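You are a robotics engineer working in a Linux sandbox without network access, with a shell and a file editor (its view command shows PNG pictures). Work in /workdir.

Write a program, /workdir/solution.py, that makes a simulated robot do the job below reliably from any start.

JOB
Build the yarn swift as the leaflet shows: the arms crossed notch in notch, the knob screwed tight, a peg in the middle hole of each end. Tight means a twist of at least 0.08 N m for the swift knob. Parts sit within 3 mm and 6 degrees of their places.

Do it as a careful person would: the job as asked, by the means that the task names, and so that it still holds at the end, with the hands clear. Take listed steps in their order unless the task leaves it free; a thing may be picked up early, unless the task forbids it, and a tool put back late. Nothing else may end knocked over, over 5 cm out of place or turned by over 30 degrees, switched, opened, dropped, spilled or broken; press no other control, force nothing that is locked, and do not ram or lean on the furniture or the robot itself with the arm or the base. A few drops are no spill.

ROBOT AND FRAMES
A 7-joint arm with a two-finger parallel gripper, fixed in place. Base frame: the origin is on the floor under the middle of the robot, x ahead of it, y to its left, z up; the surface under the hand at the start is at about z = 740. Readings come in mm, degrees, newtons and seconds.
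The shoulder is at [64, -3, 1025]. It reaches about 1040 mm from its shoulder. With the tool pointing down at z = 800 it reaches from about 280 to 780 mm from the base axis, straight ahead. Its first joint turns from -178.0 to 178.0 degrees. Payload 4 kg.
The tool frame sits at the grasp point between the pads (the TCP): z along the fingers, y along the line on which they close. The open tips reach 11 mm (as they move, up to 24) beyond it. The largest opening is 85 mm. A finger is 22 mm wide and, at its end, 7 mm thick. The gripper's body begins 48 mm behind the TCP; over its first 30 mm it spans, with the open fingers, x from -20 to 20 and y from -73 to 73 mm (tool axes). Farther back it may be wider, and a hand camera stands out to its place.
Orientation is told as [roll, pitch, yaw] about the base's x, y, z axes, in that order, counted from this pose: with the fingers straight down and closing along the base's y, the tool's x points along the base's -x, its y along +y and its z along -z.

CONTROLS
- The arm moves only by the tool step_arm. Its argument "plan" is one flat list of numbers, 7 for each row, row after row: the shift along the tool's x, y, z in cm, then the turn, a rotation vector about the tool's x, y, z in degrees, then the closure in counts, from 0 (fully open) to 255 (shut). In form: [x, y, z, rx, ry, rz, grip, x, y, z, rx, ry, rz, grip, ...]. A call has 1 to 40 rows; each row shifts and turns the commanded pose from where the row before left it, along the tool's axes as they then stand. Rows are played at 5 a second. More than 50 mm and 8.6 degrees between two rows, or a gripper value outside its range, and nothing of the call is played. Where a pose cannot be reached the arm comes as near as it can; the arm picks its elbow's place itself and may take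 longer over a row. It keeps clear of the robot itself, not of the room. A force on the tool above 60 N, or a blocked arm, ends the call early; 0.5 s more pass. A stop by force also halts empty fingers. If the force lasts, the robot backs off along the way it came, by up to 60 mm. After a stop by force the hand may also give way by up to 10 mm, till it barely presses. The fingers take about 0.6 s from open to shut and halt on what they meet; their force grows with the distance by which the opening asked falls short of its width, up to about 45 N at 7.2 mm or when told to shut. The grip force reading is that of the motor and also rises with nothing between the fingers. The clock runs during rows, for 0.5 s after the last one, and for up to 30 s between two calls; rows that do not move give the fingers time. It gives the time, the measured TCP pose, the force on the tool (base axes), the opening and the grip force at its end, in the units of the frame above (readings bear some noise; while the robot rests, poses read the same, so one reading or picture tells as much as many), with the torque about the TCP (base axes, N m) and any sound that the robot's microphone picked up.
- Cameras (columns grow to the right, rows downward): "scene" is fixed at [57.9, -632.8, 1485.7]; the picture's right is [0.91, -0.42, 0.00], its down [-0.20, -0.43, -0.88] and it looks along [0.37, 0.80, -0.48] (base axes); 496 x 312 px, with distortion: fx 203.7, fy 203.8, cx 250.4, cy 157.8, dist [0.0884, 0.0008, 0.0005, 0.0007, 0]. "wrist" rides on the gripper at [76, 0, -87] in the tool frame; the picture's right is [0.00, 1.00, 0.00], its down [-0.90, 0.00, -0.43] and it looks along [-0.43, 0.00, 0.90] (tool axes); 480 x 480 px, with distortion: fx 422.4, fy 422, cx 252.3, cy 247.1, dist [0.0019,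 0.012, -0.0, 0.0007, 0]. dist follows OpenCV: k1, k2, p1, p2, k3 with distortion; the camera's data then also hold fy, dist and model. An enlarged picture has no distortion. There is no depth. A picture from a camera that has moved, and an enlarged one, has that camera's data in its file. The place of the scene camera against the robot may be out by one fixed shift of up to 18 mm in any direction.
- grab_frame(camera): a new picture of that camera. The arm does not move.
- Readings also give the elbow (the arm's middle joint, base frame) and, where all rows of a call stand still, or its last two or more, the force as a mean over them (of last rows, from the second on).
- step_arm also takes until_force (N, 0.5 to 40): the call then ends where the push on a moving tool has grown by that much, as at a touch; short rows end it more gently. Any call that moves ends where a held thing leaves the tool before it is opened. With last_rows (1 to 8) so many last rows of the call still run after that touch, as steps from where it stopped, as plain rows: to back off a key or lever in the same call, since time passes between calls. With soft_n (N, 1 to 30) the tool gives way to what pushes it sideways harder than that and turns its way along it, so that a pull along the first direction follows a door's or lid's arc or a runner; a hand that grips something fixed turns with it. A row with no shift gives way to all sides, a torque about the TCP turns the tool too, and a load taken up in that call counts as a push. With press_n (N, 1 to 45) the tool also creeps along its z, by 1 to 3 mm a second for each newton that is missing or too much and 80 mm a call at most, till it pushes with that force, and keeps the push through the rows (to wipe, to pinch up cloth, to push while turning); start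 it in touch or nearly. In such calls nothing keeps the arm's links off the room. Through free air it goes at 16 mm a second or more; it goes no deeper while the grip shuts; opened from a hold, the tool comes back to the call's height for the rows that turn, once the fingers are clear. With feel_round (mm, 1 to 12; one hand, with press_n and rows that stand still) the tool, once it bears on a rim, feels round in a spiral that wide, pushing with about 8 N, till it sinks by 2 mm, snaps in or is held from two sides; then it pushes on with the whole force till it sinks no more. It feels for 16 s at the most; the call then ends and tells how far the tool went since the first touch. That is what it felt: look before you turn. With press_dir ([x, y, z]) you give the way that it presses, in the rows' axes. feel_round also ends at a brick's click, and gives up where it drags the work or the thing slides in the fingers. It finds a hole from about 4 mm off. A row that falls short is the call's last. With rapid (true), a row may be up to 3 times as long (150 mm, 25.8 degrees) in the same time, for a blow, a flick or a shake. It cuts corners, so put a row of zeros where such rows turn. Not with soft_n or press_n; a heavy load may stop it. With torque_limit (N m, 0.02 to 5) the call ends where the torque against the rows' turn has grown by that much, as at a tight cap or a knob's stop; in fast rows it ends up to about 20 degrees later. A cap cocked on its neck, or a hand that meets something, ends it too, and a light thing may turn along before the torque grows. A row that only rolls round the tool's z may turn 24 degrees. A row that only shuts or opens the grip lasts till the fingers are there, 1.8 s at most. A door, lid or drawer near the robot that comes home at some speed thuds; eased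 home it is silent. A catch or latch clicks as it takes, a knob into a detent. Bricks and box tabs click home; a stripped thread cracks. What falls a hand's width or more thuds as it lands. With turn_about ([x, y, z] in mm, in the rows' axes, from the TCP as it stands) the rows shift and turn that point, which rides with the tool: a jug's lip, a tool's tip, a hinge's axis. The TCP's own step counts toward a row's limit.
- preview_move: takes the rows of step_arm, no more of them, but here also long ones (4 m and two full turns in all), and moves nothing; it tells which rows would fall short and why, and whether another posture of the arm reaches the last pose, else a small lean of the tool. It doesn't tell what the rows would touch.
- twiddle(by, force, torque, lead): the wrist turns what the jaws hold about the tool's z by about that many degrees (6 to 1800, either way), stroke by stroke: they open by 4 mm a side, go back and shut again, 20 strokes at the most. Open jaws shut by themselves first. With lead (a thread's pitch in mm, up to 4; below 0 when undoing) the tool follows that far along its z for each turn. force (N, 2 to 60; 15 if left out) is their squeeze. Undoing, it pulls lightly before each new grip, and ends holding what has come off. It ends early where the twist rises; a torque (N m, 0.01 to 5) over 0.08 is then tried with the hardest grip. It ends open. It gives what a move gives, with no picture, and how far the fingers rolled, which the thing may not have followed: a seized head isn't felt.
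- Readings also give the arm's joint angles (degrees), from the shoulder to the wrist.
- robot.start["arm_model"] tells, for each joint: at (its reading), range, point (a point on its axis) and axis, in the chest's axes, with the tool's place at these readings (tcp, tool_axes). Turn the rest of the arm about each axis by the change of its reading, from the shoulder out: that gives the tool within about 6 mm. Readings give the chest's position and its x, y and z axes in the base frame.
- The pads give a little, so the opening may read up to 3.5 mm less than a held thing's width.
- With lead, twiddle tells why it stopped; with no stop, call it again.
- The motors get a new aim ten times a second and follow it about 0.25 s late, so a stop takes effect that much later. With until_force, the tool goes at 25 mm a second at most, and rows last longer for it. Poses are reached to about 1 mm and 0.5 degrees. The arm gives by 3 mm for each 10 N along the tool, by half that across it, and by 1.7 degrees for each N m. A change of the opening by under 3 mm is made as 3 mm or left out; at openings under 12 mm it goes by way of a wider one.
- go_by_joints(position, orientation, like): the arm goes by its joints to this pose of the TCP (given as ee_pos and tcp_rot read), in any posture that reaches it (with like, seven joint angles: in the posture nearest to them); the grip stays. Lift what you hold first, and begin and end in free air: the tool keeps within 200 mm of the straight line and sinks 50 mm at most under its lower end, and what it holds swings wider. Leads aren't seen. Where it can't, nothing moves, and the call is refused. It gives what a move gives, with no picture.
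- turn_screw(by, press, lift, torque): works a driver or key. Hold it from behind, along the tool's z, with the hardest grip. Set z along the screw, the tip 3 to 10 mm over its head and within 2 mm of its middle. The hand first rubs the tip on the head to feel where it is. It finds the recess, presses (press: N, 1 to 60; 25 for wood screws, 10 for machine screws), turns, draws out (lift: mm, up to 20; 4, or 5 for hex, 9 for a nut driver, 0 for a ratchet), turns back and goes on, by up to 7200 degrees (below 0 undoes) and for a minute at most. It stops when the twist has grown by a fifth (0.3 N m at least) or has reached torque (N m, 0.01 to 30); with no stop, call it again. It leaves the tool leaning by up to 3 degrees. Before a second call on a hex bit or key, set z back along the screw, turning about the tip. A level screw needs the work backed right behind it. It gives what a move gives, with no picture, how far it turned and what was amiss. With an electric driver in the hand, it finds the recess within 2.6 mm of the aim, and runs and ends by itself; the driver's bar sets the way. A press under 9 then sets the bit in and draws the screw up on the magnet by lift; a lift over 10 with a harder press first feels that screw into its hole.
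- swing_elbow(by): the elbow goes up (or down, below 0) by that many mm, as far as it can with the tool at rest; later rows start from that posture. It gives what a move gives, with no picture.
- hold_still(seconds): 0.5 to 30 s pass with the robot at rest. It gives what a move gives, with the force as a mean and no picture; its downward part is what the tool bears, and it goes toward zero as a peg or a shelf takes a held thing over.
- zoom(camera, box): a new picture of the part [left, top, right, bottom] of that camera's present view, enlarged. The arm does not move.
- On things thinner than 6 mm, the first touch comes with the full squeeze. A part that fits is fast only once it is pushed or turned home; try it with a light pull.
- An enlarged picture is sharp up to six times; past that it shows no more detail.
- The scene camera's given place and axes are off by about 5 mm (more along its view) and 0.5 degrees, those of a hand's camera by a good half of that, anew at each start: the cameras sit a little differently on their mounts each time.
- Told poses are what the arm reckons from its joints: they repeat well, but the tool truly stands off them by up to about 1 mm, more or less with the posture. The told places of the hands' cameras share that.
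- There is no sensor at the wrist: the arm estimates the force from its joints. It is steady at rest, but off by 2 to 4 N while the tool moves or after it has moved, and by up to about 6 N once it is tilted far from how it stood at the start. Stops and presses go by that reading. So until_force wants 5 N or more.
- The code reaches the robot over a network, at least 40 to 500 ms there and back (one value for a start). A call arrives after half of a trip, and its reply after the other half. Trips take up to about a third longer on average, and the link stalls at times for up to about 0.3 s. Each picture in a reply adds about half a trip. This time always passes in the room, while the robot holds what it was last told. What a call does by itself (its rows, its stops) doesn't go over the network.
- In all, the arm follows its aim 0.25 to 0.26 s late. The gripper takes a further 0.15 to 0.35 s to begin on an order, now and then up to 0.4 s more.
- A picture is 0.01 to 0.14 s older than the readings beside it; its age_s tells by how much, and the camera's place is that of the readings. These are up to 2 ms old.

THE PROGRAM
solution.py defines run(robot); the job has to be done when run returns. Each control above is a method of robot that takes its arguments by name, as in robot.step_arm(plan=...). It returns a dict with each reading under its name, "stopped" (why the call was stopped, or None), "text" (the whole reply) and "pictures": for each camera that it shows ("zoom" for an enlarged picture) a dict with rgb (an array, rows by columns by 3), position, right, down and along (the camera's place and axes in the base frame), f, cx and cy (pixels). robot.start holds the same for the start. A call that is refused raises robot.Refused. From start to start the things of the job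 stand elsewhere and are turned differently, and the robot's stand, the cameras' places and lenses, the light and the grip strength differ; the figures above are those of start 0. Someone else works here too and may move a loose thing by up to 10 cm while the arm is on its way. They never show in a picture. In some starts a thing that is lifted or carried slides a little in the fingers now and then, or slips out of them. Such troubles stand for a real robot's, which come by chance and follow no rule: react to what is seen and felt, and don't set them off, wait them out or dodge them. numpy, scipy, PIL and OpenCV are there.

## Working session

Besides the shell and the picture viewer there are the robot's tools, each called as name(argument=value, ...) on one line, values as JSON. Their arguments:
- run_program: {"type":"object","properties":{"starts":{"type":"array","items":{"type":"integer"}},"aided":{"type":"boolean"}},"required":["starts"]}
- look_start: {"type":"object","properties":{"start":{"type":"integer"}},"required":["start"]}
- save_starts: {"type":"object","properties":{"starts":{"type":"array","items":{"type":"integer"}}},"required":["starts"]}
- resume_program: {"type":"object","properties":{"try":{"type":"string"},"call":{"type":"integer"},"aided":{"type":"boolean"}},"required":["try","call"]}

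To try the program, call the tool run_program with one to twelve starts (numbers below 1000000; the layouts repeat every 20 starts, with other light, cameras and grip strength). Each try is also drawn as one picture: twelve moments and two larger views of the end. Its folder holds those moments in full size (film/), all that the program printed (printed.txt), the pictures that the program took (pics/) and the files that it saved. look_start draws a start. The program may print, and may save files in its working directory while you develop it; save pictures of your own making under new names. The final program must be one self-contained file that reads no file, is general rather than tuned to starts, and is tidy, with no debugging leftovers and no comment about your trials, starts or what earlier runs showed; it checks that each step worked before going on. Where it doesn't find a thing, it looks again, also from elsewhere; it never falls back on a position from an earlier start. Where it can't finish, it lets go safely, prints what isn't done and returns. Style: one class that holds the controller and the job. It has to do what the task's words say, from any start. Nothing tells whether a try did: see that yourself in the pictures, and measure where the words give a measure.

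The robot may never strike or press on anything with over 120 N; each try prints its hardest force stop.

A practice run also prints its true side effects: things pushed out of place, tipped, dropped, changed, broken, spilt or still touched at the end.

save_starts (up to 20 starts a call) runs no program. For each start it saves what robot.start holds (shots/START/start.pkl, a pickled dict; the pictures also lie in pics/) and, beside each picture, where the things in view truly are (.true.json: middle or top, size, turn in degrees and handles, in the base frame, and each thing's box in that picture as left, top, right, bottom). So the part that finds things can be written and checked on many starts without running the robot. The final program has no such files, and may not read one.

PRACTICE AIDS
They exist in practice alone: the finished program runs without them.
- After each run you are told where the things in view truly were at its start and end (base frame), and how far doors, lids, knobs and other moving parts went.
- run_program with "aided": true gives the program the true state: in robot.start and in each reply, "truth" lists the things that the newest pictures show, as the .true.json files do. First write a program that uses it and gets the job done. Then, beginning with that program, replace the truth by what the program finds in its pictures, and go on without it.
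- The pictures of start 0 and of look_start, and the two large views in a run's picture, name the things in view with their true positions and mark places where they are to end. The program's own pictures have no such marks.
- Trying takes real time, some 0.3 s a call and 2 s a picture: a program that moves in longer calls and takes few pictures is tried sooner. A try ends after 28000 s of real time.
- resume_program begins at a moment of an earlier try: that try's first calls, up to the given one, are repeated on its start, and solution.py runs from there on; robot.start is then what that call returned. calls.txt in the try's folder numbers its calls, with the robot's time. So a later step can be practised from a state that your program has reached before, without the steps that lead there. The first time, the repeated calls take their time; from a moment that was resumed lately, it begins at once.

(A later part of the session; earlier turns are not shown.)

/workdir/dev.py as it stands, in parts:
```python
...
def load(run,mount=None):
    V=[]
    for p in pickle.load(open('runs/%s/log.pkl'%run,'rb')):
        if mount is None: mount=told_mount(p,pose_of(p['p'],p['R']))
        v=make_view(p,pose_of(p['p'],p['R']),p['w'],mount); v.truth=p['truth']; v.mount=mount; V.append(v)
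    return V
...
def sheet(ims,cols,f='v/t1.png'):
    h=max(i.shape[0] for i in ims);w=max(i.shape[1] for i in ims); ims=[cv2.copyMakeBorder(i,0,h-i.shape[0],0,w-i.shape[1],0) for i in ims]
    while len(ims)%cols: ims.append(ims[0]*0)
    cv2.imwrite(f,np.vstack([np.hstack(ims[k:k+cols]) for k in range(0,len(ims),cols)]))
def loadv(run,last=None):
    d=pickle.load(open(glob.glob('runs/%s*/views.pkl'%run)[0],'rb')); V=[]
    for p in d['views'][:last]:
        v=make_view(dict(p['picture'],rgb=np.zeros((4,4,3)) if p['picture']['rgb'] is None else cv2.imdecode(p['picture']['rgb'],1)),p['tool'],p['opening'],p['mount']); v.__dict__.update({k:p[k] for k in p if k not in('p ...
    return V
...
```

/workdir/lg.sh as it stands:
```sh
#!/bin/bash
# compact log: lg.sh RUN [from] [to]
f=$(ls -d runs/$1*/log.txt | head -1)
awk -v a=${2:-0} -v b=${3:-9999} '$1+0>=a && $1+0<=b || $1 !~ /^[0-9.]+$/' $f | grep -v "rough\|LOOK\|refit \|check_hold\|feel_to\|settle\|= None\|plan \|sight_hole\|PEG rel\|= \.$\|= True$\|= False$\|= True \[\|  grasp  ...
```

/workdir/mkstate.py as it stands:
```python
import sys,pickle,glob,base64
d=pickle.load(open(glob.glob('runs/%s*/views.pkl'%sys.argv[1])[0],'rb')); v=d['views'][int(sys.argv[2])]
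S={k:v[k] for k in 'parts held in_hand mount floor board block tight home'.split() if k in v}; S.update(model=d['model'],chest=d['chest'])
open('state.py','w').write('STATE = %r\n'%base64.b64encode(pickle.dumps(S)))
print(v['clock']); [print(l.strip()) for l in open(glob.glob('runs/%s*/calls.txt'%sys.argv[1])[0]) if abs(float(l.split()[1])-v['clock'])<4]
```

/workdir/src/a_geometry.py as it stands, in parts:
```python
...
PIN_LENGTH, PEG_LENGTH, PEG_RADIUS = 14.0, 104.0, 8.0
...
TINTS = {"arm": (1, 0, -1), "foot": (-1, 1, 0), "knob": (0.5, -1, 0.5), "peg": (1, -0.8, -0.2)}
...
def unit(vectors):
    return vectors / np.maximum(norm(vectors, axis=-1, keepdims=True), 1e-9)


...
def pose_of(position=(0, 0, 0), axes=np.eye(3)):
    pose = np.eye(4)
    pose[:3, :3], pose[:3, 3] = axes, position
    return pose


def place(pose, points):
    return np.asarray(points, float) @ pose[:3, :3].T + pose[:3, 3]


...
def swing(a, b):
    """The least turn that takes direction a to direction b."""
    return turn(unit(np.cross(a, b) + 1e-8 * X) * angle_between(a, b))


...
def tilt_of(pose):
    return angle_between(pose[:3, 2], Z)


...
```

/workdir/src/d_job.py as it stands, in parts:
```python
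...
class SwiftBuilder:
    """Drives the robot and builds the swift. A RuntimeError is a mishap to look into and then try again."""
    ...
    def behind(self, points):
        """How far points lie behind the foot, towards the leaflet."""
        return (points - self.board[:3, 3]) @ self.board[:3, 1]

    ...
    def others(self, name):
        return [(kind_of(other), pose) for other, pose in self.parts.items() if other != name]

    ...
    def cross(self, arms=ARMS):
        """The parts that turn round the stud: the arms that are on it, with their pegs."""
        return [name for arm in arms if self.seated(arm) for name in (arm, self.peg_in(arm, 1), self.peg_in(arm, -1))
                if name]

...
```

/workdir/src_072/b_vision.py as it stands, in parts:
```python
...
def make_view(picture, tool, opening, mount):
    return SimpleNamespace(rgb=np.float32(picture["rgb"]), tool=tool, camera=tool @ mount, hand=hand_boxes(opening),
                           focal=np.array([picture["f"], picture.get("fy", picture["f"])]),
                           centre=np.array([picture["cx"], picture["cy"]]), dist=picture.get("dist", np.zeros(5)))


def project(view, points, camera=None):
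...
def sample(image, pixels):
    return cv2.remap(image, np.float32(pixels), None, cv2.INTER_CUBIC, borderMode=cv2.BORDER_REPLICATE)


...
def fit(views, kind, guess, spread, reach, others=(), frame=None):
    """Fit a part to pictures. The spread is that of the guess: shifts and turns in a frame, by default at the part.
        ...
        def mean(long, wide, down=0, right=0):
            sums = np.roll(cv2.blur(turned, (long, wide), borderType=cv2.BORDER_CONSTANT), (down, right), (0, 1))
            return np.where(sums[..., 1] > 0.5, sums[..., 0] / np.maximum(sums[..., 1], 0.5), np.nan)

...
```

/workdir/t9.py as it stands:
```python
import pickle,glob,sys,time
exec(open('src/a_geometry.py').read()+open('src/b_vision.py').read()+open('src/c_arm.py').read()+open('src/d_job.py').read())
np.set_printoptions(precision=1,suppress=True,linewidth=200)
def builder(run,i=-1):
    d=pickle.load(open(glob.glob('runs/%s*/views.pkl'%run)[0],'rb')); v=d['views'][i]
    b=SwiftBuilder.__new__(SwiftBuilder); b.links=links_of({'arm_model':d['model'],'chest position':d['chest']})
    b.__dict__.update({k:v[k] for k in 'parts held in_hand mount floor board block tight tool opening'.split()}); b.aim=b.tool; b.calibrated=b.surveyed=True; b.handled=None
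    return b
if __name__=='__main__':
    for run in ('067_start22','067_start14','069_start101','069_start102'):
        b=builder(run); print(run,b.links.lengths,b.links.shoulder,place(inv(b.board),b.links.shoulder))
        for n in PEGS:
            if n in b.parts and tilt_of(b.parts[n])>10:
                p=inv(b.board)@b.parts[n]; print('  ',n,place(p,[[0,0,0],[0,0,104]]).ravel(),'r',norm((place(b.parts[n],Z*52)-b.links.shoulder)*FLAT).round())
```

run_program(starts=[1,2,5,15], aided=true)

```text
start 1: the program ran to its end; ended at 2202 s after 820 calls; force stops 1, the hardest at 60 N; side effects: none; picture: runs/073_start1/film.png
truly, at the start (base frame, mm): swift arm middle [395.0, 197.0, 758.0], turned -45.0 degrees; swift arm middle [435.0, 238.0, 758.0], turned -45.0 degrees; swift peg middle [296.0, 445.0, 802.0], turned -45.0 degrees; swift peg middle [254.0, 487.0, 802.0], turned -45.0 degrees; swift peg middle [346.0, 494.0, 802.0], turned -45.0 degrees; swift peg middle [303.0, 537.0, 802.0], turned -45.0 degrees; swift knob middle [620.0, 90.0, 762.0], turned 150.0 degrees; yarn swift project board middle [491.0, 293.0, 752.0], turned -45.0 degrees; swift foot middle [515.0, 318.0, 785.0], turned -45.0 degrees
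truly, at the end (base frame, mm): swift arm middle [515.0, 317.0, 798.0], turned -64.0 degrees; swift arm middle [515.0, 317.0, 798.0], turned 24.0 degrees; swift peg middle [619.0, 452.0, 748.0], turned -139.0 degrees; swift peg middle [254.0, 487.0, 802.0], turned -45.0 degrees; swift peg middle [607.0, 432.0, 748.0], turned 48.0 degrees; swift peg middle [303.0, 537.0, 802.0], turned -45.0 degrees; swift knob middle [515.0, 318.0, 822.0], turned -159.0 degrees; yarn swift leaflet middle [717.0, 536.0, 873.0], turned -44.0 degrees; swift foot middle [515.0, 318.0, 785.0], turned -45.0 degrees; yarn swift project board middle [491.0, 293.0, 752.0], turned -45.0 degrees
CRASH

start 2: the program ran to its end; ended at 2205 s after 780 calls; force stops 0; side effects: none; picture: runs/073_start2/film.png
truly, at the start (base frame, mm): swift arm middle [395.0, 268.0, 758.0], turned -45.0 degrees; swift arm middle [435.0, 308.0, 758.0], turned -45.0 degrees; swift peg middle [296.0, 516.0, 802.0], turned -45.0 degrees; swift peg middle [254.0, 558.0, 802.0], turned -45.0 degrees; swift peg middle [346.0, 565.0, 802.0], turned -45.0 degrees; swift peg middle [303.0, 608.0, 802.0], turned -45.0 degrees; swift knob middle [693.0, 290.0, 762.0], turned 170.0 degrees; yarn swift project board middle [491.0, 364.0, 752.0], turned -45.0 degrees; swift foot middle [515.0, 388.0, 785.0], turned -45.0 degrees
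truly, at the end (base frame, mm): swift arm middle [516.0, 388.0, 798.0], turned -25.0 degrees; swift arm middle [516.0, 388.0, 798.0], turned 67.0 degrees; swift peg middle [296.0, 516.0, 802.0], turned -45.0 degrees; swift peg middle [254.0, 558.0, 802.0], turned -45.0 degrees; swift peg middle [507.0, 512.0, 757.0], turned 157.0 degrees; swift peg middle [648.0, 466.0, 748.0], turned 37.0 degrees; swift knob middle [515.0, 388.0, 822.0], turned -152.0 degrees; swift foot middle [515.0, 388.0, 785.0], turned -45.0 degrees; yarn swift project board middle [491.0, 364.0, 752.0], turned -45.0 degrees; yarn swift leaflet middle [759.0, 563.0, 873.0], turned -42.0 degrees
CRASH

start 5: the program ran to its end; ended at 623 s after 217 calls; force stops 0; side effects: none; picture: runs/073_start5/film.png
truly, at the start (base frame, mm): swift arm middle [466.0, 268.0, 758.0], turned -45.0 degrees; swift arm middle [506.0, 309.0, 758.0], turned -45.0 degrees; swift peg middle [367.0, 516.0, 802.0], turned -45.0 degrees; swift peg middle [324.0, 558.0, 802.0], turned -45.0 degrees; swift peg middle [416.0, 565.0, 802.0], turned -45.0 degrees; swift peg middle [374.0, 608.0, 802.0], turned -45.0 degrees; swift knob middle [797.0, 313.0, 762.0], turned 57.0 degrees
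truly, at the end (base frame, mm): swift arm middle [587.0, 388.0, 798.0], turned -47.0 degrees; swift arm middle [587.0, 388.0, 798.0], turned 45.0 degrees; swift peg middle [367.0, 516.0, 802.0], turned -45.0 degrees; swift peg middle [324.0, 558.0, 802.0], turned -45.0 degrees; swift peg middle [642.0, 233.0, 801.0], turned -106.0 degrees; swift peg middle [374.0, 608.0, 802.0], turned -45.0 degrees; swift knob middle [586.0, 388.0, 822.0], turned -159.0 degrees; yarn swift project board middle [561.0, 364.0, 752.0], turned -45.0 degrees; swift foot middle [586.0, 388.0, 785.0], turned -45.0 degrees
Trying again, as the lower arm slipped out of the fingers.

start 15: the program ran to its end; ended at 1478 s after 553 calls; force stops 0; side effects: none; picture: runs/073_start15/film.png
truly, at the start (base frame, mm): swift arm middle [360.0, 162.0, 758.0], turned -45.0 degrees; swift arm middle [400.0, 202.0, 758.0], turned -45.0 degrees; swift peg middle [261.0, 410.0, 802.0], turned -45.0 degrees; swift peg middle [218.0, 452.0, 802.0], turned -45.0 degrees; swift peg middle [310.0, 459.0, 802.0], turned -45.0 degrees; swift peg middle [268.0, 501.0, 802.0], turned -45.0 degrees; swift knob middle [684.0, 52.0, 762.0], turned 111.0 degrees; swift foot middle [480.0, 282.0, 785.0], turned -45.0 degrees; yarn swift project board middle [455.0, 258.0, 752.0], turned -45.0 degrees; yarn swift leaflet middle [690.0, 530.0, 873.0], turned -42.0 degrees
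truly, at the end (base frame, mm): swift arm middle [480.0, 282.0, 798.0], turned -45.0 degrees; swift arm middle [480.0, 282.0, 798.0], turned 45.0 degrees; swift peg middle [261.0, 410.0, 802.0], turned -45.0 degrees; swift peg middle [427.0, 442.0, 757.0], turned 142.0 degrees; swift peg middle [604.0, 344.0, 783.0], turned -112.0 degrees; swift peg middle [268.0, 501.0, 802.0], turned -45.0 degrees; swift knob middle [480.0, 282.0, 822.0], turned 180.0 degrees; swift foot middle [480.0, 282.0, 785.0], turned -45.0 degrees; yarn swift project board middle [455.0, 258.0, 752.0], turned -45.0 degrees; yarn swift leaflet middle [690.0, 530.0, 873.0], turned -42.0 degrees
```

```bash
cd /workdir; grep "RES\|!!\|too long" runs/073_start*/log.txt | sed 's/runs.073_start//; s/log.txt://; s/  */ /g' | cut -c1-210
```

```text
1/ 448.8 RES held 0 after 19 leaf [714.0, 533.0, 873.0] -43.0
1/1209.6 !! find LookupError('the third peg is nowhere to be seen') Traceback (most recent call last):
1/1209.6 RES drop the third peg is nowhere to be seen
1/1231.8 RES dropped [-245. -66. 1. -245. -66. 105.] r 503 [-105. 182. -1.]/90 leaf [714.0, 533.0, 873.0] -43.0
1/1256.9 RES held 1 after 25 [-105. 182. -1.]/90 leaf [714.0, 533.0, 873.0] -43.0
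1/1292.2 RES dropped [-158. 179. 2. -54. 188. -3.] r 730 [-44. 152. -1.]/90 [-106. 184. -1.]/90 leaf [714.0, 533.0, 873.0] -43.0
1/1617.9 !! take RuntimeError('the first peg cannot be held as it must') 
1/1617.9 RES mishap the first peg cannot be held as it must
1/1740.1 !! feel_to RuntimeError('the first peg slipped out of the fingers') 
1/1740.1 RES mishap the first peg slipped out of the fingers
1/1981.5 RES held 2 after 689 [-152. -72. 8.]/90 leaf [717.0, 536.0, 873.0] -44.0
1/2018.9 RES dropped [-186. -34. 9. -117. -112. 9.] r 477 [-152. -72. 8.]/90 [-19. 162. -1.]/90 leaf [717.0, 536.0, 873.0] -44.0
1/2185.2 RES held 3 after 166 [-19. 162. -1.]/90 leaf [717.0, 536.0, 873.0] -44.0
1/ if _st['clock'] > globals().get('LIMIT', 1500): raise SystemError('too long')
1/SystemError: too long
15/ 483.8 RES held 0 after 18 leaf [690.0, 530.0, 873.0] -42.0
15/1111.5 !! find LookupError('the first peg is nowhere to be seen') Traceback (most recent call last):
15/1111.5 RES drop the first peg is nowhere to be seen
15/1129.5 RES dropped [-305. -65. 1. -305. -65. 105.] r 479 [ 44. 132. 34.]/42
15/1152.6 RES held 1 after 23 [ 44. 132. 34.]/42
15/1198.9 RES dropped [135. 230. -0. 233. 194. -0.] r 762 [184. 212. -1.]/90 [ 44. 132. 34.]/42 leaf [690.0, 530.0, 873.0] -42.0
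15/1290.6 !! put_down RuntimeError('there is no clear way') 
15/1290.6 RES mishap there is no clear way
15/1290.6 !! put_down RuntimeError('there is no clear way') 
15/1358.8 !! put_down RuntimeError('there is no clear way') 
15/1358.8 RES mishap there is no clear way
15/1358.8 !! put_down RuntimeError('there is no clear way') 
15/1429.0 !! put_down RuntimeError('there is no clear way') 
15/1429.0 RES mishap there is no clear way
15/1429.0 !! put_down RuntimeError('there is no clear way') 
15/1469.7 RES held 2 after 271 [-150. 76. 8.]/90 [ 44. 132. 34.]/42 leaf [690.0, 530.0, 873.0] -42.0
15/1469.7 RES no drop
2/ 560.0 RES held 0 after 20 leaf [759.0, 563.0, 873.0] -42.0
2/ 733.6 RES dropped [ -74. 189. -0. -168. 144. 4.] r 766 [-121. 167. -0.]/90 leaf [759.0, 563.0, 873.0] -42.0
2/1410.9 !! find LookupError('the third peg is nowhere to be seen') Traceback (most recent call last):
2/1410.9 RES FAILED the third peg is nowhere to be seen [-118. 162. -0.]/90
2/1437.9 RES held 1 after 704 [-118. 162. -0.]/90
2/1471.6 RES dropped [-115. 174. 1. -219. 179. 1.] r 782 [-117. 161. -0.]/90 [-167. 178. -0.]/90 leaf [759.0, 563.0, 873.0] -42.0
2/1965.4 RES held 2 after 494 [106. -70. 9.]/90 leaf [759.0, 563.0, 873.0] -42.0
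2/2010.4 RES dropped [ 133. -26. 9. 78. -114. 9.] r 547 [-43. 133. 36.]/38 [106. -70. 9.]/90
2/2083.8 RES held 3 after 73 [-43. 133. 35.]/38 leaf [759.0, 563.0, 873.0] -42.0
2/2118.4 RES dropped [-27. 156. 8. 76. 140. 9.] r 747 [-44. 134. 35.]/38 [ 39. 149. -0.]/90 leaf [759.0, 563.0, 873.0] -42.0
2/2205.1 !! turn_cross SystemError('too long') Traceback (most recent call last):
2/ if _st['clock'] > globals().get('LIMIT', 1500): raise SystemError('too long')
2/SystemError: too long
2/ if _st['clock'] > globals().get('LIMIT', 1500): raise SystemError('too long')
2/SystemError: too long
5/ 129.5 !! feel_to RuntimeError('the lower arm slipped out of the fingers') 
5/ 596.3 RES held 0 after 17 leaf [846.0, 571.0, 873.0] -47.0
5/ 596.3 RES no drop
```

```bash
cd /workdir; grep -n "STOP" runs/073_start1/log.txt | awk '$2+0>1200 || $1 ~ /:1[2-9]/' | cut -c1-190 | head -20; ./lg.sh 073_start1 1292 1500 150 | head -50
```

```text
1336:1740.1      STOP stopped in row 3: the held thing left the tool None [536.7, 538.1, 782.3] [-0.4, 1.5, 0.6] 
1389:1802.0      STOP stopped in row 4: the force on the tool passed its limit at 60 N (the readings are from after the stop) None [583.5, 473.8, 770.2] [-1.6, -0.6, 1.8] 
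1292.2 = True sc 0.55 n 283 [531.21 555.17 751.08] [ 43.7 -36.97 -2.48] h141.7 err [-0.1 -0.4 0.8] tilt 90 yaw 49.0
1292.2 RES dropped [-158. 179. 2. -54. 188. -3.] r 730 [-44. 152. -1.]/90 [-106. 184. -1.]/90 leaf [714.0, 533.0, 873.0] -43.0
1292.2 tip first peg
1292.2 park first peg
1292.2 roll_peg first peg
1305.6 = False sc 0.49 n 134 [531.21 555.17 751.08] [ 43.7 -36.97 -2.48] h141.7 err [-0.1 -0.4 0.8] tilt 90 yaw 49.0
1310.6 = False sc 0.55 n 142 [531.21 555.17 751.08] [ 43.7 -36.97 -2.48] h141.7 err [-0.1 -0.4 0.8] tilt 90 yaw 49.0
1310.6 find first peg
1326.3 = False sc 0.55 n 287
1334.6 = True sc 0.73 n 199 [547.91 480.63 753.42] [ 47.78 -31.6 1.09] h-31.8 err [-0.7 -3. 6.4] tilt 90 yaw 56.0
1334.6 tip first peg
1334.6 park first peg
1334.6 roll_peg first peg
1334.6 uncover first peg
1334.6 turn_cross -20
1377.3 tip first peg
1377.3 park first peg
1391.2 = True sc 0.61 n 145 [549.1 483.03 753.4 ] [ 47.78 -31.6 1.1 ] h-31.9 err [ 0.5 -0.6 6.4] tilt 90 yaw 56.0
1395.2 = False sc 0.50 n 147 [549.1 483.03 753.4 ] [ 47.78 -31.6 1.1 ] h-31.9 err [ 0.5 -0.6 6.4] tilt 90 yaw 56.0
1398.8 find first peg
1416.2 = True sc 0.58 n 288 [607.44 490.62 777.99] [-41.52 35.36 -17.58] h-38.7 err [-1.2 0.7 14. ] tilt 90 yaw 49.0
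1416.2 roll_peg first peg
1426.4 = False sc 0.52 n 132 [607.44 490.62 777.99] [-41.52 35.36 -17.58] h-38.7 err [-1.2 0.7 14. ] tilt 90 yaw 49.0
1431.5 = True sc 0.63 n 144 [608.11 492.93 777.99] [-41.51 35.36 -17.59] h-38.7 err [-0.6 3. 14. ] tilt 90 yaw 49.0
1431.5 tip first peg
1431.5 park first peg
1431.5 roll_peg first peg
1440.9 = False sc 0.55 n 132 [608.11 492.93 777.99] [-41.51 35.36 -17.59] h-38.7 err [-0.6 3. 14. ] tilt 90 yaw 49.0
1445.8 = True sc 0.60 n 145 [608.28 493.31 778. ] [-41.51 35.37 -17.59] h-38.7 err [-0.4 3.4 14. ] tilt 90 yaw 49.0
1445.8 tip first peg
1445.8 park first peg
1445.8 roll_peg first peg
1454.4 = False sc 0.55 n 133 [608.28 493.31 778. ] [-41.51 35.37 -17.59] h-38.7 err [-0.4 3.4 14. ] tilt 90 yaw 49.0
1459.5 = True sc 0.64 n 145 [607.8 493.25 777.99] [-41.51 35.36 -17.6 ] h-38.7 err [-0.9 3.3 14. ] tilt 90 yaw 49.0
1459.5 tip first peg
1459.5 park first peg
1459.5 roll_peg first peg
1469.0 = False sc 0.56 n 132 [607.8 493.25 777.99] [-41.51 35.36 -17.6 ] h-38.7 err [-0.9 3.3 14. ] tilt 90 yaw 49.0
1473.8 = True sc 0.63 n 143 [607.96 493.16 777.98] [-41.51 35.36 -17.61] h-38.7 err [-0.7 3.3 14. ] tilt 90 yaw 49.0
1473.8 tip first peg
1473.8 park first peg
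1473.8 roll_peg first peg
1483.2 = False sc 0.53 n 132 [607.96 493.16 777.98] [-41.51 35.36 -17.61] h-38.7 err [-0.7 3.3 14. ] tilt 90 yaw 49.0
1488.3 = True sc 0.63 n 144 [608.11 493.21 777.98] [-41.5 35.36 -17.62] h-38.6 err [-0.5 3.3 14. ] tilt 90 yaw 49.0
1488.3 tip first peg
1488.3 park first peg
1488.3 roll_peg first peg
1496.8 = False sc 0.55 n 133 [608.11 493.21 777.98] [-41.5 35.36 -17.62] h-38.6 err [-0.5 3.3 14. ] tilt 90 yaw 49.0
 if 'HOOK' in globals() and HOOK(b): return
 b.travel(raised(tool, 30)); b.move(tool, 5); b.release(); b.set_opening(WIDE_OPEN); b.find(name)
```

```bash
cd /workdir; awk '$1+0>=470 && $1+0<=620' runs/073_start1/log.txt | grep -v "refit\|settle\|feel_to" | sed 's/  */ /g' | cut -c1-130 | head -60
```

```text
 472.2 LOOK 37 <557.5 455.1 1101.0|-137.5 25.0 -0.3> 
 472.2 rough third peg 1 0.63 0.53 0.52 0.44 [330.68 419.36 830.58] ax [ 36.83 42.3 -11.73] h -131.3
 472.2 rough third peg 1 0.80 0.71 0.69 0.69 [605.13 483.83 793.29] ax [-38.22 38.13 -19.2 ] h -44.0
 472.2 rough third peg 1 0.35 0.33 0.30 0.26 [321.8 476.5 819.53] ax [ 47.74 -30.99 -6.58] h 147.5
 472.2 rough third peg 1 0.48 0.42 0.35 0.30 [328.23 446.57 768.67] ax [42.12 30.8 23.67] h 32.7
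 472.2 rough third peg 1 0.40 [507.36 327.61 749.68] ax [ 2.46 -1.84 57.22] h 0.0
 472.2 rough third peg 1 0.36 [345.96 450.2 749.49] ax [ 3.65 1.42 57.17] h -0.0
 472.2 rough third peg 1 0.43 [540.19 375.61 750.44] ax [-3.68 13.03 55.68] h 0.4
 472.2 rough third peg 1 0.18 [405.05 418.53 794.07] ax [ 0.46 2.66 57.24] h -0.0
 472.2 rough third peg 1 0.26 [620.26 430.94 793.74] ax [ 2.55 -5.69 56.96] h 0.1
 472.2 rough third peg 1 0.31 [583.1 451.18 752.62] ax [-13.68 17.8 52.72] h -96.2
 472.2 rough third peg 1 0.19 0.11 [573.13 462.91 844.42] ax [ 4.06 9.49 -56.36] h -93.9
 472.2 confirm third peg .
 481.4 LOOK 38 <551.0 499.5 987.7|-134.5 24.8 -0.2> 170
 485.1 LOOK 39 <541.6 407.5 955.8|-104.7 49.9 0.0> 170
 485.1 rough third peg 2 0.50 0.49 0.40 0.37 [604.34 487.62 786.16] ax [-38.57 36.54 -21.45] h -43.3
 485.1 rough third peg 2 0.53 0.35 [605.05 486.86 780.25] ax [-39.05 37.42 -18.91] h -43.3
 485.1 = False sc 0.53 n 286
 485.1 confirm third peg .
 490.5 LOOK 40 <348.2 434.9 1031.2|-123.7 25.1 -0.1> 170
 494.3 LOOK 41 <355.7 342.9 1000.0|-93.4 50.1 -0.1> 170
 494.3 rough third peg 2 0.27 0.27 0.27 0.20 [302.98 423.85 764.12] ax [39.43 41.32 4.64] h 65.8
 494.3 rough third peg 2 0.29 0.10 [302.98 423.74 765.03] ax [39.38 41.44 3.92] h 69.0
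 494.3 = False sc 0.29 n 281
 494.3 confirm third peg .
 500.2 LOOK 42 <515.2 370.5 1012.3|-141.0 24.9 0.2> 170
 503.9 LOOK 43 <495.1 280.9 980.7|-110.8 50.0 0.1> 170
 503.9 rough third peg 2 0.13 [545.75 377.76 755.14] ax [-7.8 10.89 55.71] h 2.5
 503.9 rough third peg 2 0.16 0.12 [553.15 378.27 752.27] ax [-9.31 9.43 55.75] h 3.3
 503.9 = False sc 0.16 n 302
 503.9 confirm third peg .
 508.1 LOOK 44 <486.8 310.2 1013.2|-144.1 25.1 -0.0> 170
 511.9 LOOK 45 <462.1 221.5 981.6|-114.0 50.0 0.2> 170
 511.9 rough third peg 2 0.28 [514.44 321.31 749.78] ax [-2.17 2.07 57.22] h -0.0
 511.9 rough third peg 2 0.28 0.27 [516.78 317.49 749.72] ax [-3.43 4.23 57.04] h 0.0
 511.9 = False sc 0.28 n 172
 516.2 LOOK 46 <558.0 364.8 1100.2|-143.9 24.9 -0.1> 
 516.2 rough third peg 1 0.82 0.73 0.71 0.69 [605.33 476.2 794.49] ax [-37.34 39.97 -17.07] h -44.5
 516.2 rough third peg 1 0.50 0.49 0.43 0.41 [613.65 501.93 790.34] ax [ 50.76 10.9 -24.25] h -171.4
 516.2 rough third peg 1 0.48 0.41 0.38 0.37 [609.65 564.76 790.41] ax [ 33.09 -40.55 -23.33] h 130.5
 516.2 rough third peg 1 0.49 0.48 0.42 0.40 [459.87 563.48 800.37] ax [-35.96 36.72 -25.34] h -44.6
 516.2 rough third peg 1 0.40 [518.2 316.43 749.56] ax [-0.05 -0.86 57.29] h 0.0
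 516.2 rough third peg 1 0.55 [541.49 375.11 749.9 ] ax [ 2.32 0.77 57.25] h -0.0
 516.2 rough third peg 1 0.38 [444.88 260.38 749.48] ax [ 1.54 -1.32 57.26] h 0.0
 516.2 rough third peg 1 0.41 [630.95 211.08 749.23] ax [ 3.55 0.61 57.19] h -0.0
 516.2 rough third peg 1 0.51 [407. 426.97 793.83] ax [-0.39 1.95 57.27] h -0.0
 516.2 rough third peg 1 0.33 [626.86 211.8 793.32] ax [-1.22 1.78 57.26] h 0.0
 516.2 rough third peg 1 0.49 [626.25 419. 793.43] ax [-4.46 -1.62 57.1 ] h -0.1
 516.2 rough third peg 1 0.31 [578.55 449.26 753.56] ax [-2.31 23.81 52.07] h -101.6
 516.2 rough third peg 1 0.33 0.27 [568.59 461.04 740.59] ax [11.34 10.44 55.19] h -93.2
 516.2 confirm third peg .
 525.0 LOOK 47 <520.9 359.2 1013.9|-142.2 25.0 0.1> 170
 528.7 LOOK 48 <499.8 269.5 981.5|-112.2 49.8 0.1> 170
 528.7 rough third peg 2 0.16 [559.92 377.83 747.52] ax [-8.42 -1.72 56.65] h -0.0
 528.7 rough third peg 2 0.16 0.06 [563.76 380.05 747.04] ax [-10.64 -2.96 56.23] h 0.0
 528.7 = False sc 0.16 n 236
 528.7 confirm third peg .
 532.9 LOOK 49 <390.0 407.2 1057.7|-129.1 25.1 -0.0> 170
 536.8 LOOK 50 <387.9 315.5 1025.5|-99.1 50.1 0.0> 170
 536.8 rough third peg 2 0.13 [398.83 418.77 786.61] ax [ 5.86 4.11 56.85] h -0.6
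```

```bash
cd /workdir; cat > /tmp/s.py <<'E'
exec(open('dev.py').read())
V=loadv('073_start1',40); W=loadv('073_start15',45)
print([ (i,round(v.clock)) for i,v in enumerate(W)][-12:])
ims=[np.uint8(v.rgb)[:,:,::-1] for v in (V[37],V[38],V[39],W[-8],W[-7],W[-6])]
sheet([cv2.resize(i,(480,480)) for i in ims],3)
E
python /tmp/s.py; grep -n "find first peg" runs/073_start15/log.txt | head -2;  awk '$1+0>=500 && $1+0<=545' runs/073_start15/log.txt | grep -v "refit\|settle\|feel_to" | sed 's/  */ /g' | cut -c1-130 | head -20
```

```text
[(33, 243), (34, 251), (35, 255), (36, 336), (37, 397), (38, 436), (39, 464), (40, 472), (41, 475), (42, 484), (43, 500), (44, 511)]
281: 502.2  find first peg
 500.5 LOOK 43 <619.3 351.8 889.2|-23.7 -5.6 -10.0> 
 500.5 = .
 502.2 find first peg
 510.6 LOOK 44 <601.0 330.1 1099.6|-148.4 24.9 0.0> 
 510.6 rough first peg 1 0.84 0.74 0.74 0.71 [549.11 370.77 800.07] ax [ 44.4 -22.05 -28.74] h 154.6
 510.6 rough first peg 1 0.59 0.43 0.40 0.35 [623.33 336.78 799.49] ax [-45.77 18.99 -28.77] h -13.0
 510.6 rough first peg 1 0.41 [489.63 281.75 748.27] ax [-2.31 -1.39 57.24] h 0.0
 510.6 rough first peg 1 0.21 [428.16 357.83 749.3 ] ax [-0.74 4.18 57.14] h -0.0
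 510.6 rough first peg 1 0.30 [556.1 213.49 749.97] ax [ 8.43 5.23 56.43] h -0.4
 510.6 rough first peg 1 0.38 [618.54 410.22 749.94] ax [-3.63 2.04 57.15] h 0.1
 510.6 rough first peg 1 0.27 [586.49 174.16 793.32] ax [ 5.28 -0.28 57.06] h 0.0
 510.6 rough first peg 1 0.32 [595.84 387.43 793.71] ax [-6.82 1.81 56.86] h 0.1
 510.6 rough first peg 1 0.46 [631.79 323.28 751.49] ax [-12.55 19.61 52.36] h 78.3
 510.6 rough first peg 1 0.49 0.36 [628.28 334.07 845.24] ax [ 0.16 10.34 -56.36] h 82.7
 510.6 confirm first peg .
 519.0 LOOK 45 <563.7 332.9 984.9|-146.7 25.2 0.1> 170
 522.5 LOOK 46 <538.0 245.9 952.1|-116.6 50.0 -0.1> 170
 522.5 rough first peg 2 0.42 0.42 0.31 0.29 [554.92 373.04 810.16] ax [ 42.34 -24.75 -29.63] h 152.7
 522.5 rough first peg 2 0.45 0.39 [554.92 370.89 813.57] ax [ 42.02 -23.35 -31.18] h 153.1
 522.5 = False sc 0.45 n 239
```

View /workdir/v/t1.png

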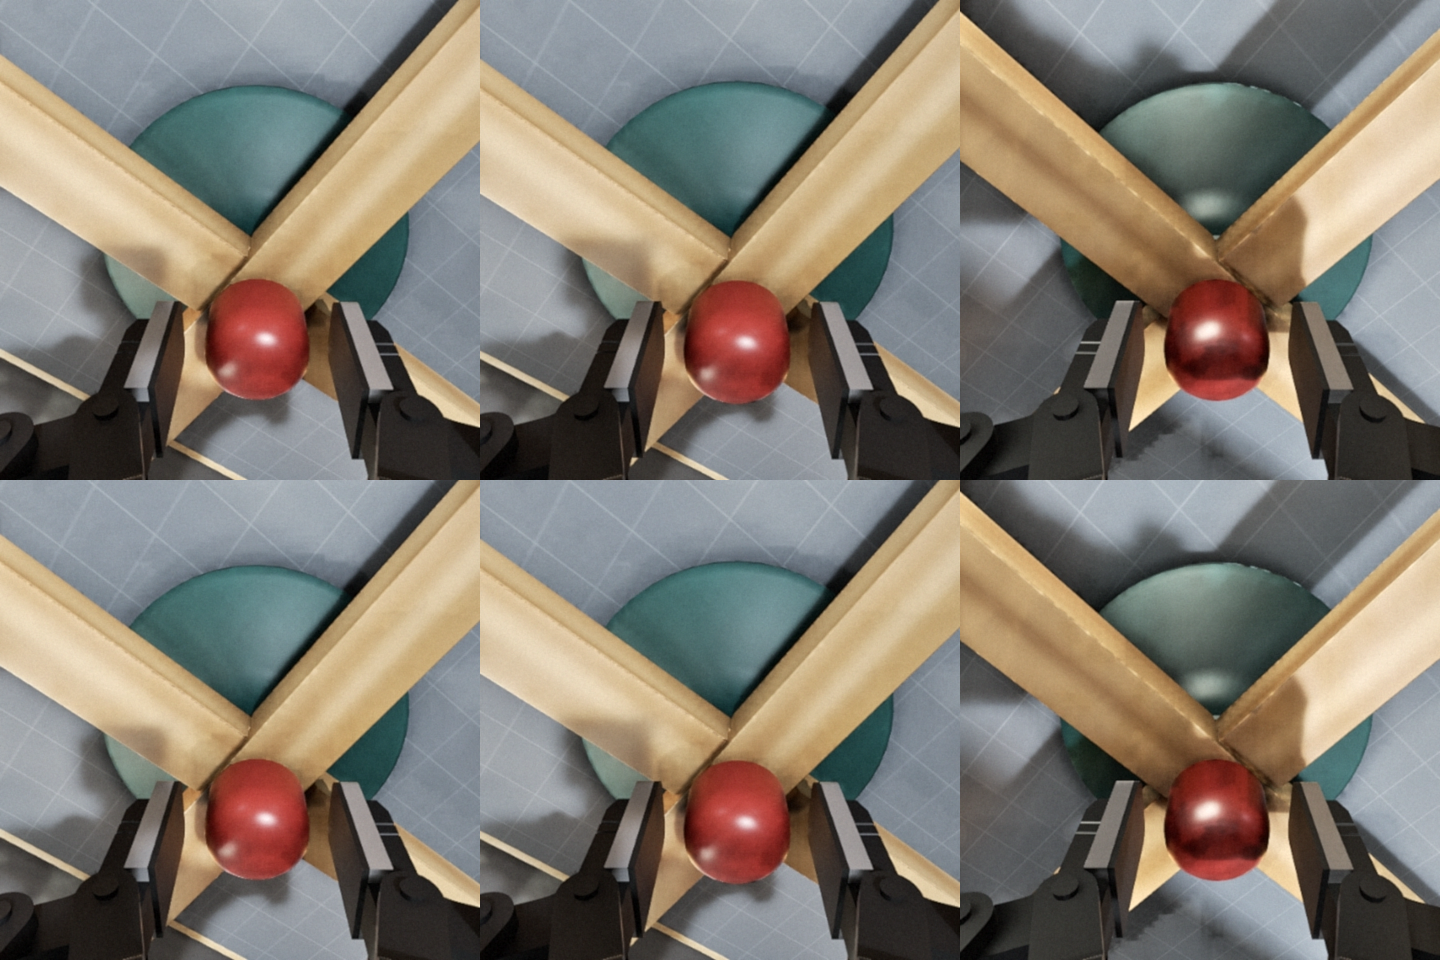

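```bash
cd /workdir; sed -i "s|glob.glob('runs/%s\*/views.pkl'%run)\[0\]|sorted(glob.glob('runs/%s*/views.pkl'%run))[0]|" dev.py t9.py; sed -i "s|glob.glob('runs/%s\*/views.pkl'%sys.argv\[1\])\[0\]|sorted(glob.glob('runs/%s*/views.pkl'%sys.argv[1]))[0]|; s|glob.glob('runs/%s\*/calls.txt'%sys.argv\[1\])\[0\]|sorted(glob.glob('runs/%s*/calls.txt'%sys.argv[1]))[0]|" mkstate.py
cat > /tmp/s.py <<'E'
exec(open('dev.py').read())
V=loadv('073_start1',40); W=loadv('073_start15',47)
ims=[np.uint8(v.rgb)[:,:,::-1] for v in (V[37],V[38],V[39],W[44],W[45],W[46])]
sheet([cv2.resize(i,(420,420)) for i in ims],3)
E
python /tmp/s.py
```

```text
(no output)
```

View /workdir/v/t1.png

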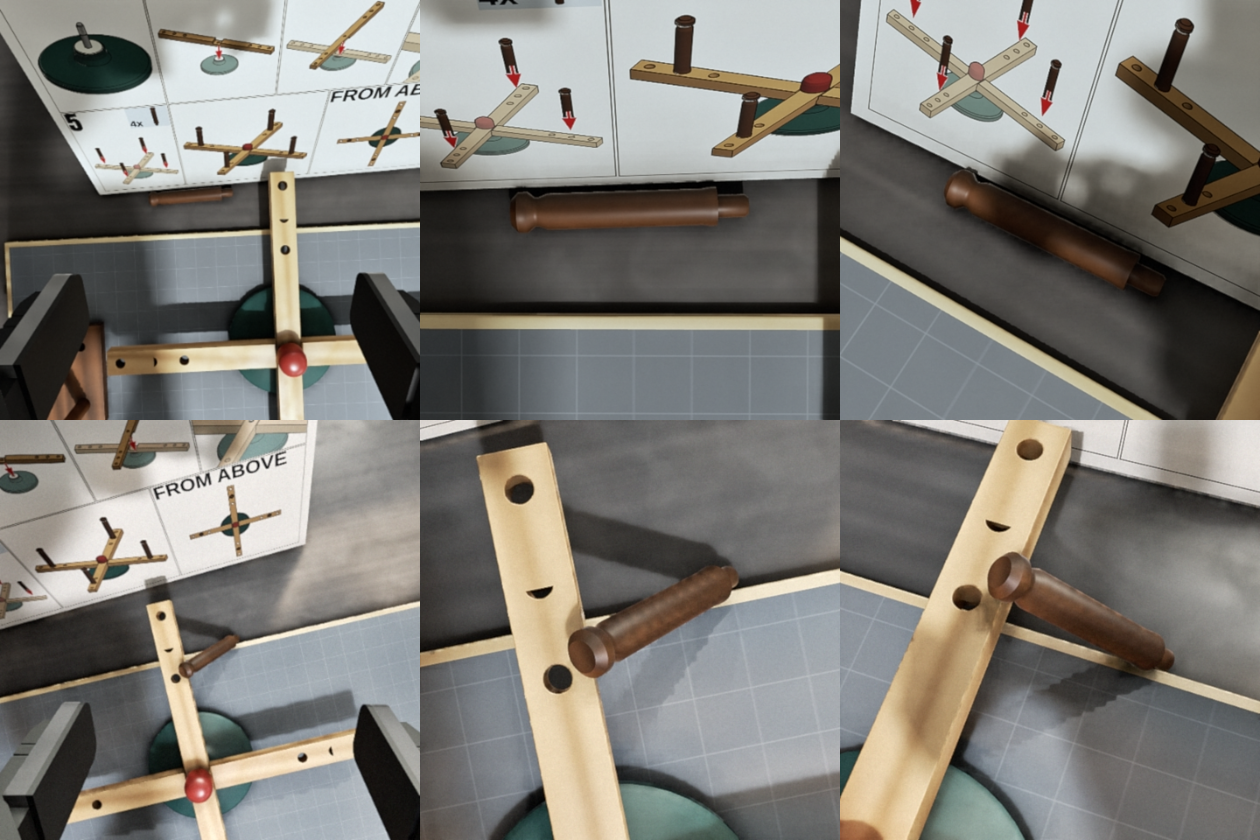

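```bash
cd /workdir; cat > mkpegs.py <<'E'
# collects the pairs of close looks that show a fallen peg near their middle
exec(open('dev.py').read())
import os,re
out=[]
for f in sorted(glob.glob('runs/0[5-7]*/views.pkl')):
    log=open(os.path.dirname(f)+'/log.txt').read().split('\n')
    idx=[]
    for k,l in enumerate(log):
        m=re.search(r'confirm (\w+ peg)',l)
        if m:
            L=[re.search(r'LOOK (\d+) .* 170',x) for x in log[k+1:k+6]]; L=[int(x.group(1)) for x in L if x]
            if len(L)>=2: idx.append((m.group(1),L[:2]))
    if not idx: continue
    d=pickle.load(open(f,'rb'))['views']
    for name,(i,j) in idx:
        a,b=d[i],d[j]
        if a['picture']['rgb'] is None or not a['truth']: continue
        cams=[p['tool']@p['mount'] for p in (a,b)]
        A=sum(np.eye(3)-np.outer(c[:3,2],c[:3,2]) for c in cams); t=np.linalg.solve(A,sum((np.eye(3)-np.outer(c[:3,2],c[:3,2]))@c[:3,3] for c in cams))
        P=[p for p in a['truth']+b['truth'] if p['name']=='swift peg' and p['tilt']>8 and norm((p['centre']-t)[:2])<45 and not any(norm(place(q,Z*52)-p['centre'])<12 for n,q in a['parts'].items() if 'peg' in n and n!=name)]
        out.append(dict(run=f.split('/')[1],name=name,views=[a,b],target=t,truth=min(P,key=lambda p:norm(p['centre']-t)) if P else None,idx=i,links=None))
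pickle.dump(out,open('pegs.pkl','wb')); print(len(out),sum(o['truth'] is not None for o in out))
import collections; print(collections.Counter((o['run'],o['truth'] is not None) for o in out))
E
python mkpegs.py; ls -la pegs.pkl
```

```text
359 62
Counter({('067_start14', False): 67, ('073_start2', False): 62, ('073_start1', False): 53, ('073_start15', False): 41, ('069_start101', False): 25, ('072_start108', False): 22, ('069_start104', False): 19, ('073_start2', True): 16, ('073_start1', True): 15, ('073_start15', True): 9, ('069_start101', True): 8, ('072_start105', False): 6, ('069_start104', True): 5, ('067_start14', True): 3, ('072_start105', True): 3, ('067_start22', True): 1, ('069_start102', False): 1, ('069_start102', True): 1, ('069_start103', False): 1, ('072_start108', True): 1})
-rw-r--r-- 1 agent agent 213144216 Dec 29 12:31 pegs.pkl
```

```bash
cd /workdir; cat >> src/b_vision.py <<'E'


def find_rod(views, centre):
    """The poses, either way round, of the rod of a peg's size and colour that stands out most near a point.

    The search is by breeding: the best rods so far are scattered anew, and less widely each time.
    """
    fields = [np.float32(cv2.GaussianBlur(np.log(view.rgb + 15), (0, 0), 2.5) @ TINTS["peg"]) for view in views]
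    stations, weights = np.array([-60, -45, -34, -23, -11, 0, 11, 23, 34, 45, 60]), np.array([-1] + [1] * 9 + [-1])
    chance = np.random.default_rng(0)
    middles, axes = centre[None], np.zeros((1, 3))
    for spread in 22 * 0.7 ** np.arange(10):
        parents = chance.integers(len(middles), size=3000)
        middles = middles[parents] + chance.normal(0, spread, (3000, 3))
        axes = unit(axes[parents] + chance.normal(0, spread / 45, (3000, 3)))
        spines, scores = middles[:, None] + stations[:, None] * axes[:, None], 0
        for view, field in zip(views, fields):
            side = unit(np.cross(axes, middles - view.camera[:3, 3]))[:, None]
            left, *inner, right = (sample(field, project(view, spines + offset * side)) for offset in (-12, -4, 4, 12))
            scores += np.clip(np.mean(inner, axis=0) - np.maximum(left, right), -0.02, 0.25) @ weights
        best = np.argsort(-scores)[:40]
        middles, axes = middles[best], axes[best]
    return [pose_of(middles[0] - axis * PEG_LENGTH / 2, swing(Z, axis)) for axis in (axes[0], -axes[0])]
E
cat > t12.py <<'E'
exec(open('t9.py').read().split("if __name__")[0])
D=pickle.load(open('pegs.pkl','rb'))
def prep(o):
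    V=[make_view(dict(p['picture'],rgb=cv2.imdecode(p['picture']['rgb'],1)),p['tool'],p['opening'],p['mount']) for p in o['views']]
    b=SwiftBuilder.__new__(SwiftBuilder); v=o['views'][0]; b.__dict__.update({k:v[k] for k in 'parts held in_hand mount floor board block tight tool opening'.split()}); b.calibrated=b.surveyed=True
    return b,V
def err(p,t): return np.r_[place(p,Z*52)-t['centre'],tilt_of(p)-t['tilt']]
if __name__=='__main__':
  for k,o in enumerate(D):
    if o['truth'] is None: continue
    b,V=prep(o); t=time.time(); G=find_rod(V,o['target']); t=time.time()-t; T=o['truth']
    F=[fit(V,'peg',g,(5,5,5,4,4,4),5,b.others(o['name'])) for g in G]; f=max(F,key=lambda f:f.score); g=G[F.index(f) if False else int(f is F[1])]
    print(k,o['run'][2:],o['idx'],'tilt',T['tilt'],'y %.0f'%b.behind(np.array(T['centre'])),'rod',err(g,T).round(),'fit',err(f.pose,T).round(),'%.2f/%.2f'%(f.score,min(x.score for x in F)),'' if norm(err(f.pose,T)[:3])<3.5 and abs(err(f.pose,T)[3])<5 else 'BAD')
  print(t)
E
python t12.py
```

```text
0 7_start14 168 tilt 90 y 122 rod [ 5. -5.  2. -2.] fit [ 1. -0. -0. -0.] 0.85/0.59 
16 7_start14 205 tilt 90 y -121 rod [-2. -0. -3. -5.] fit [ 0. -1.  0.  0.] 0.90/0.50 
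17 7_start14 208 tilt 90 y 111 rod [-3.  2. -6.  2.] fit [ 1. -0.  1.  1.] 0.89/0.56 
70 7_start22 157 tilt 91 y 112 rod [ 1. -1. -2. -1.] fit [ 0. -0.  0. -0.] 0.87/0.53 
71 9_start101 499 tilt 90 y 174 rod [ 3. -6.  5.  0.] fit [ 0. -0.  0.  0.] 0.92/0.55 
72 9_start101 505 tilt 90 y 94 rod [ 4.  2.  4. -5.] fit [-1.  0.  0.  0.] 0.84/0.62 
73 9_start101 508 tilt 90 y 174 rod [-1. -1.  3.  6.] fit [ 0. -0.  1.  0.] 0.87/0.58 
74 9_start101 511 tilt 90 y -128 rod [ 0.  3. -4.  2.] fit [ 0.  0. -1.  1.] 0.82/0.59 
82 9_start101 575 tilt 136 y 35 rod [ 10.  -3. -14. -95.] fit [  9.  -3. -11. -94.] 0.56/0.52 BAD
87 9_start101 587 tilt 136 y 35 rod [ 10.  -2. -10. -93.] fit [  8.  -3.  -7. -92.] 0.60/0.53 BAD
98 9_start101 612 tilt 136 y 35 rod [ 10.  -3. -10. -97.] fit [  9.  -3.  -9. -95.] 0.59/0.48 BAD
103 9_start101 623 tilt 136 y 35 rod [  9.  -2.  -9. -96.] fit [  9.  -3. -10. -95.] 0.58/0.54 BAD
105 9_start102 111 tilt 90 y 185 rod [-0. -1.  2.  3.] fit [1. 0. 1. 0.] 0.87/0.62 
107 9_start104 771 tilt 90 y -113 rod [ 4. -1. -2. -2.] fit [ 0. -1.  1.  0.] 0.91/0.60 
119 9_start104 799 tilt 90 y 69 rod [ 3. -4. -1.  3.] fit [ 0. -0.  2. -0.] 0.86/0.60 
125 9_start104 813 tilt 90 y -98 rod [ 3. -1.  5. -4.] fit [-0. -0.  2. -0.] 0.82/0.57 
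129 9_start104 823 tilt 90 y -98 rod [ -3. -61. -15.   6.] fit [ -4. -58.  -9.   4.] 0.49/0.48 BAD
130 9_start104 826 tilt 90 y -138 rod [-2. -3. -4.  5.] fit [-0. -1.  1.  0.] 0.83/0.56 
131 2_start105 46 tilt 90 y 66 rod [-3. -2.  0.  1.] fit [-0. -0. -0.  1.] 0.90/0.64 
135 2_start105 258 tilt 90 y -119 rod [ 2. -4. -2.  3.] fit [ 0.  1. -2.  1.] 0.85/0.56 
139 2_start105 418 tilt 90 y -69 rod [-2. -4.  7. -5.] fit [-1. -0. -1.  0.] 0.89/0.53 
159 2_start108 233 tilt 90 y -188 rod [-0.  5.  2. -1.] fit [ 0. -0.  0.  0.] 0.78/0.50 
163 3_start1 38 tilt 90 y 182 rod [ 2. -3.  3.  2.] fit [-0. -1.  3.  1.] 0.77/0.53 
174 3_start1 62 tilt 90 y 182 rod [-1. -2.  3. -2.] fit [-1. -1.  1.  1.] 0.86/0.59 
201 3_start1 127 tilt 90 y 182 rod [ 1. -3.  2.  0.] fit [-0. -1.  1.  0.] 0.90/0.61 
219 3_start1 180 tilt 90 y 184 rod [ 2. -4.  2. -1.] fit [-0. -1.  1.  0.] 0.92/0.64 
220 3_start1 185 tilt 90 y 184 rod [ 0. -1.  1.  1.] fit [-0. -1.  1.  0.] 0.90/0.61 
221 3_start1 187 tilt 90 y 152 rod [-8.  2.  0.  7.] fit [-6.  0.  7.  1.] 0.49/0.48 BAD
222 3_start1 193 tilt 90 y 184 rod [-2.  0.  1.  1.] fit [-0. -1.  1.  1.] 0.92/0.60 
223 3_start1 227 tilt 90 y 184 rod [ 2. -4.  3. -2.] fit [-0. -1.  1.  0.] 0.93/0.64 
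224 3_start1 229 tilt 90 y 152 rod [-3. -2.  9. -6.] fit [-1. -2.  3. -3.] 0.71/0.44 BAD
225 3_start1 234 tilt 90 y 184 rod [-7.  5. -4. -7.] fit [-10.   8.  -2.  -5.] 0.57/0.44 BAD
226 3_start1 242 tilt 90 y 169 rod [-1. -1. -2. -1.] fit [-0. -0.  1.  1.] 0.90/0.59 
227 3_start1 250 tilt 90 y 185 rod [ 1. -3.  0.  1.] fit [-0. -0. -0. -1.] 0.86/0.61 
228 3_start1 258 tilt 90 y -69 rod [-1. -2. 17.  7.] fit [-0. -1.  2.  2.] 0.92/0.44 
229 3_start1 270 tilt 90 y -72 rod [ -1.   1.   3. -13.] fit [-0. -1.  0. -0.] 0.91/0.46 
230 3_start1 278 tilt 90 y 41 rod [-3.  3.  5.  0.] fit [-1. -0.  0.  1.] 0.89/0.58 
231 3_start15 45 tilt 42 y 132 rod [  6.  -4. -14.  -4.] fit [  4.  -3. -11.  -5.] 0.50/0.43 BAD
238 3_start15 61 tilt 42 y 132 rod [  7.  -2. -18.  -5.] fit [ 6. -3. -8. -2.] 0.50/0.46 BAD
259 3_start15 115 tilt 42 y 132 rod [-3.  1. -3.  3.] fit [-0. -0.  0. -0.] 0.83/0.53 
275 3_start15 163 tilt 42 y 132 rod [  6.  -2. -16.  -5.] fit [  4.  -2. -11.  -5.] 0.47/0.45 BAD
276 3_start15 165 tilt 90 y 212 rod [ 2.  1. -6. 12.] fit [-0.  0.  1.  1.] 0.88/0.48 
277 3_start15 173 tilt 90 y 76 rod [ 2.  4. -1.  5.] fit [ 2.  5. -4.  5.] 0.61/0.57 BAD
278 3_start15 182 tilt 90 y 76 rod [-0. -2. 14.  5.] fit [-1. -0.  0.  1.] 0.85/0.58 
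279 3_start15 191 tilt 90 y 76 rod [-0. -3. 11.  3.] fit [-1. -0.  0.  1.] 0.87/0.55 
280 3_start15 200 tilt 90 y 76 rod [-0. -2.  9.  3.] fit [-1.  0. -0.  1.] 0.84/0.60 
281 3_start2 48 tilt 90 y 167 rod [ 1. -2.  2.  1.] fit [-1. -0.  2. -1.] 0.79/0.54 
293 3_start2 75 tilt 90 y 167 rod [-0. -1.  4. -2.] fit [-1. -0.  2. -2.] 0.75/0.57 
294 3_start2 80 tilt 90 y 162 rod [ 3. -1.  0.  1.] fit [-1. -0.  2. -1.] 0.70/0.52 
339 3_start2 196 tilt 90 y 178 rod [ -7.   8.  -2. -12.] fit [-11.  10.   2.  -9.] 0.51/0.41 BAD
340 3_start2 202 tilt 90 y 170 rod [-11.  13.  -5. -16.] fit [-10.  10.   2. -10.] 0.46/0.43 BAD
342 3_start2 206 tilt 90 y 155 rod [-44.  65.   2.  13.] fit [-43.  65.   9.   6.] 0.46/0.39 BAD
348 3_start2 220 tilt 90 y 155 rod [-38.  61.  -1.  11.] fit [-39.  60.  10.   3.] 0.57/0.53 BAD
350 3_start2 224 tilt 90 y 170 rod [-17.  18.  -2. -35.] fit [-15.  18.  -1. -34.] 0.34/0.30 BAD
351 3_start2 232 tilt 90 y 155 rod [ 3. -2.  3. -0.] fit [-1.  1.  0. -0.] 0.81/0.60 
352 3_start2 237 tilt 90 y 157 rod [ 2. -2.  1.  4.] fit [-1. -1.  1.  1.] 0.71/0.47 
353 3_start2 242 tilt 90 y 175 rod [-8.  3.  1. -5.] fit [-8.  5.  2. -2.] 0.43/0.40 BAD
354 3_start2 250 tilt 101 y -68 rod [ -3. -14.   4.  12.] fit [ -3. -13.  11.   7.] 0.35/0.30 BAD
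355 3_start2 262 tilt 38 y 133 rod [-5.  5. -6. -4.] fit [-3.  4. -7. -3.] 0.48/0.46 BAD
356 3_start2 264 tilt 90 y -70 rod [1. 3. 2. 0.] fit [-1.  0.  1.  0.] 0.84/0.51 
357 3_start2 276 tilt 90 y 149 rod [ 1. -3.  0. 15.] fit [-1. -1.  3. 10.] 0.59/0.42 BAD
358 3_start2 281 tilt 90 y 82 rod [-1. -4.  7. -4.] fit [-1.  0.  2. -0.] 0.75/0.59 
0.23590540885925293
```

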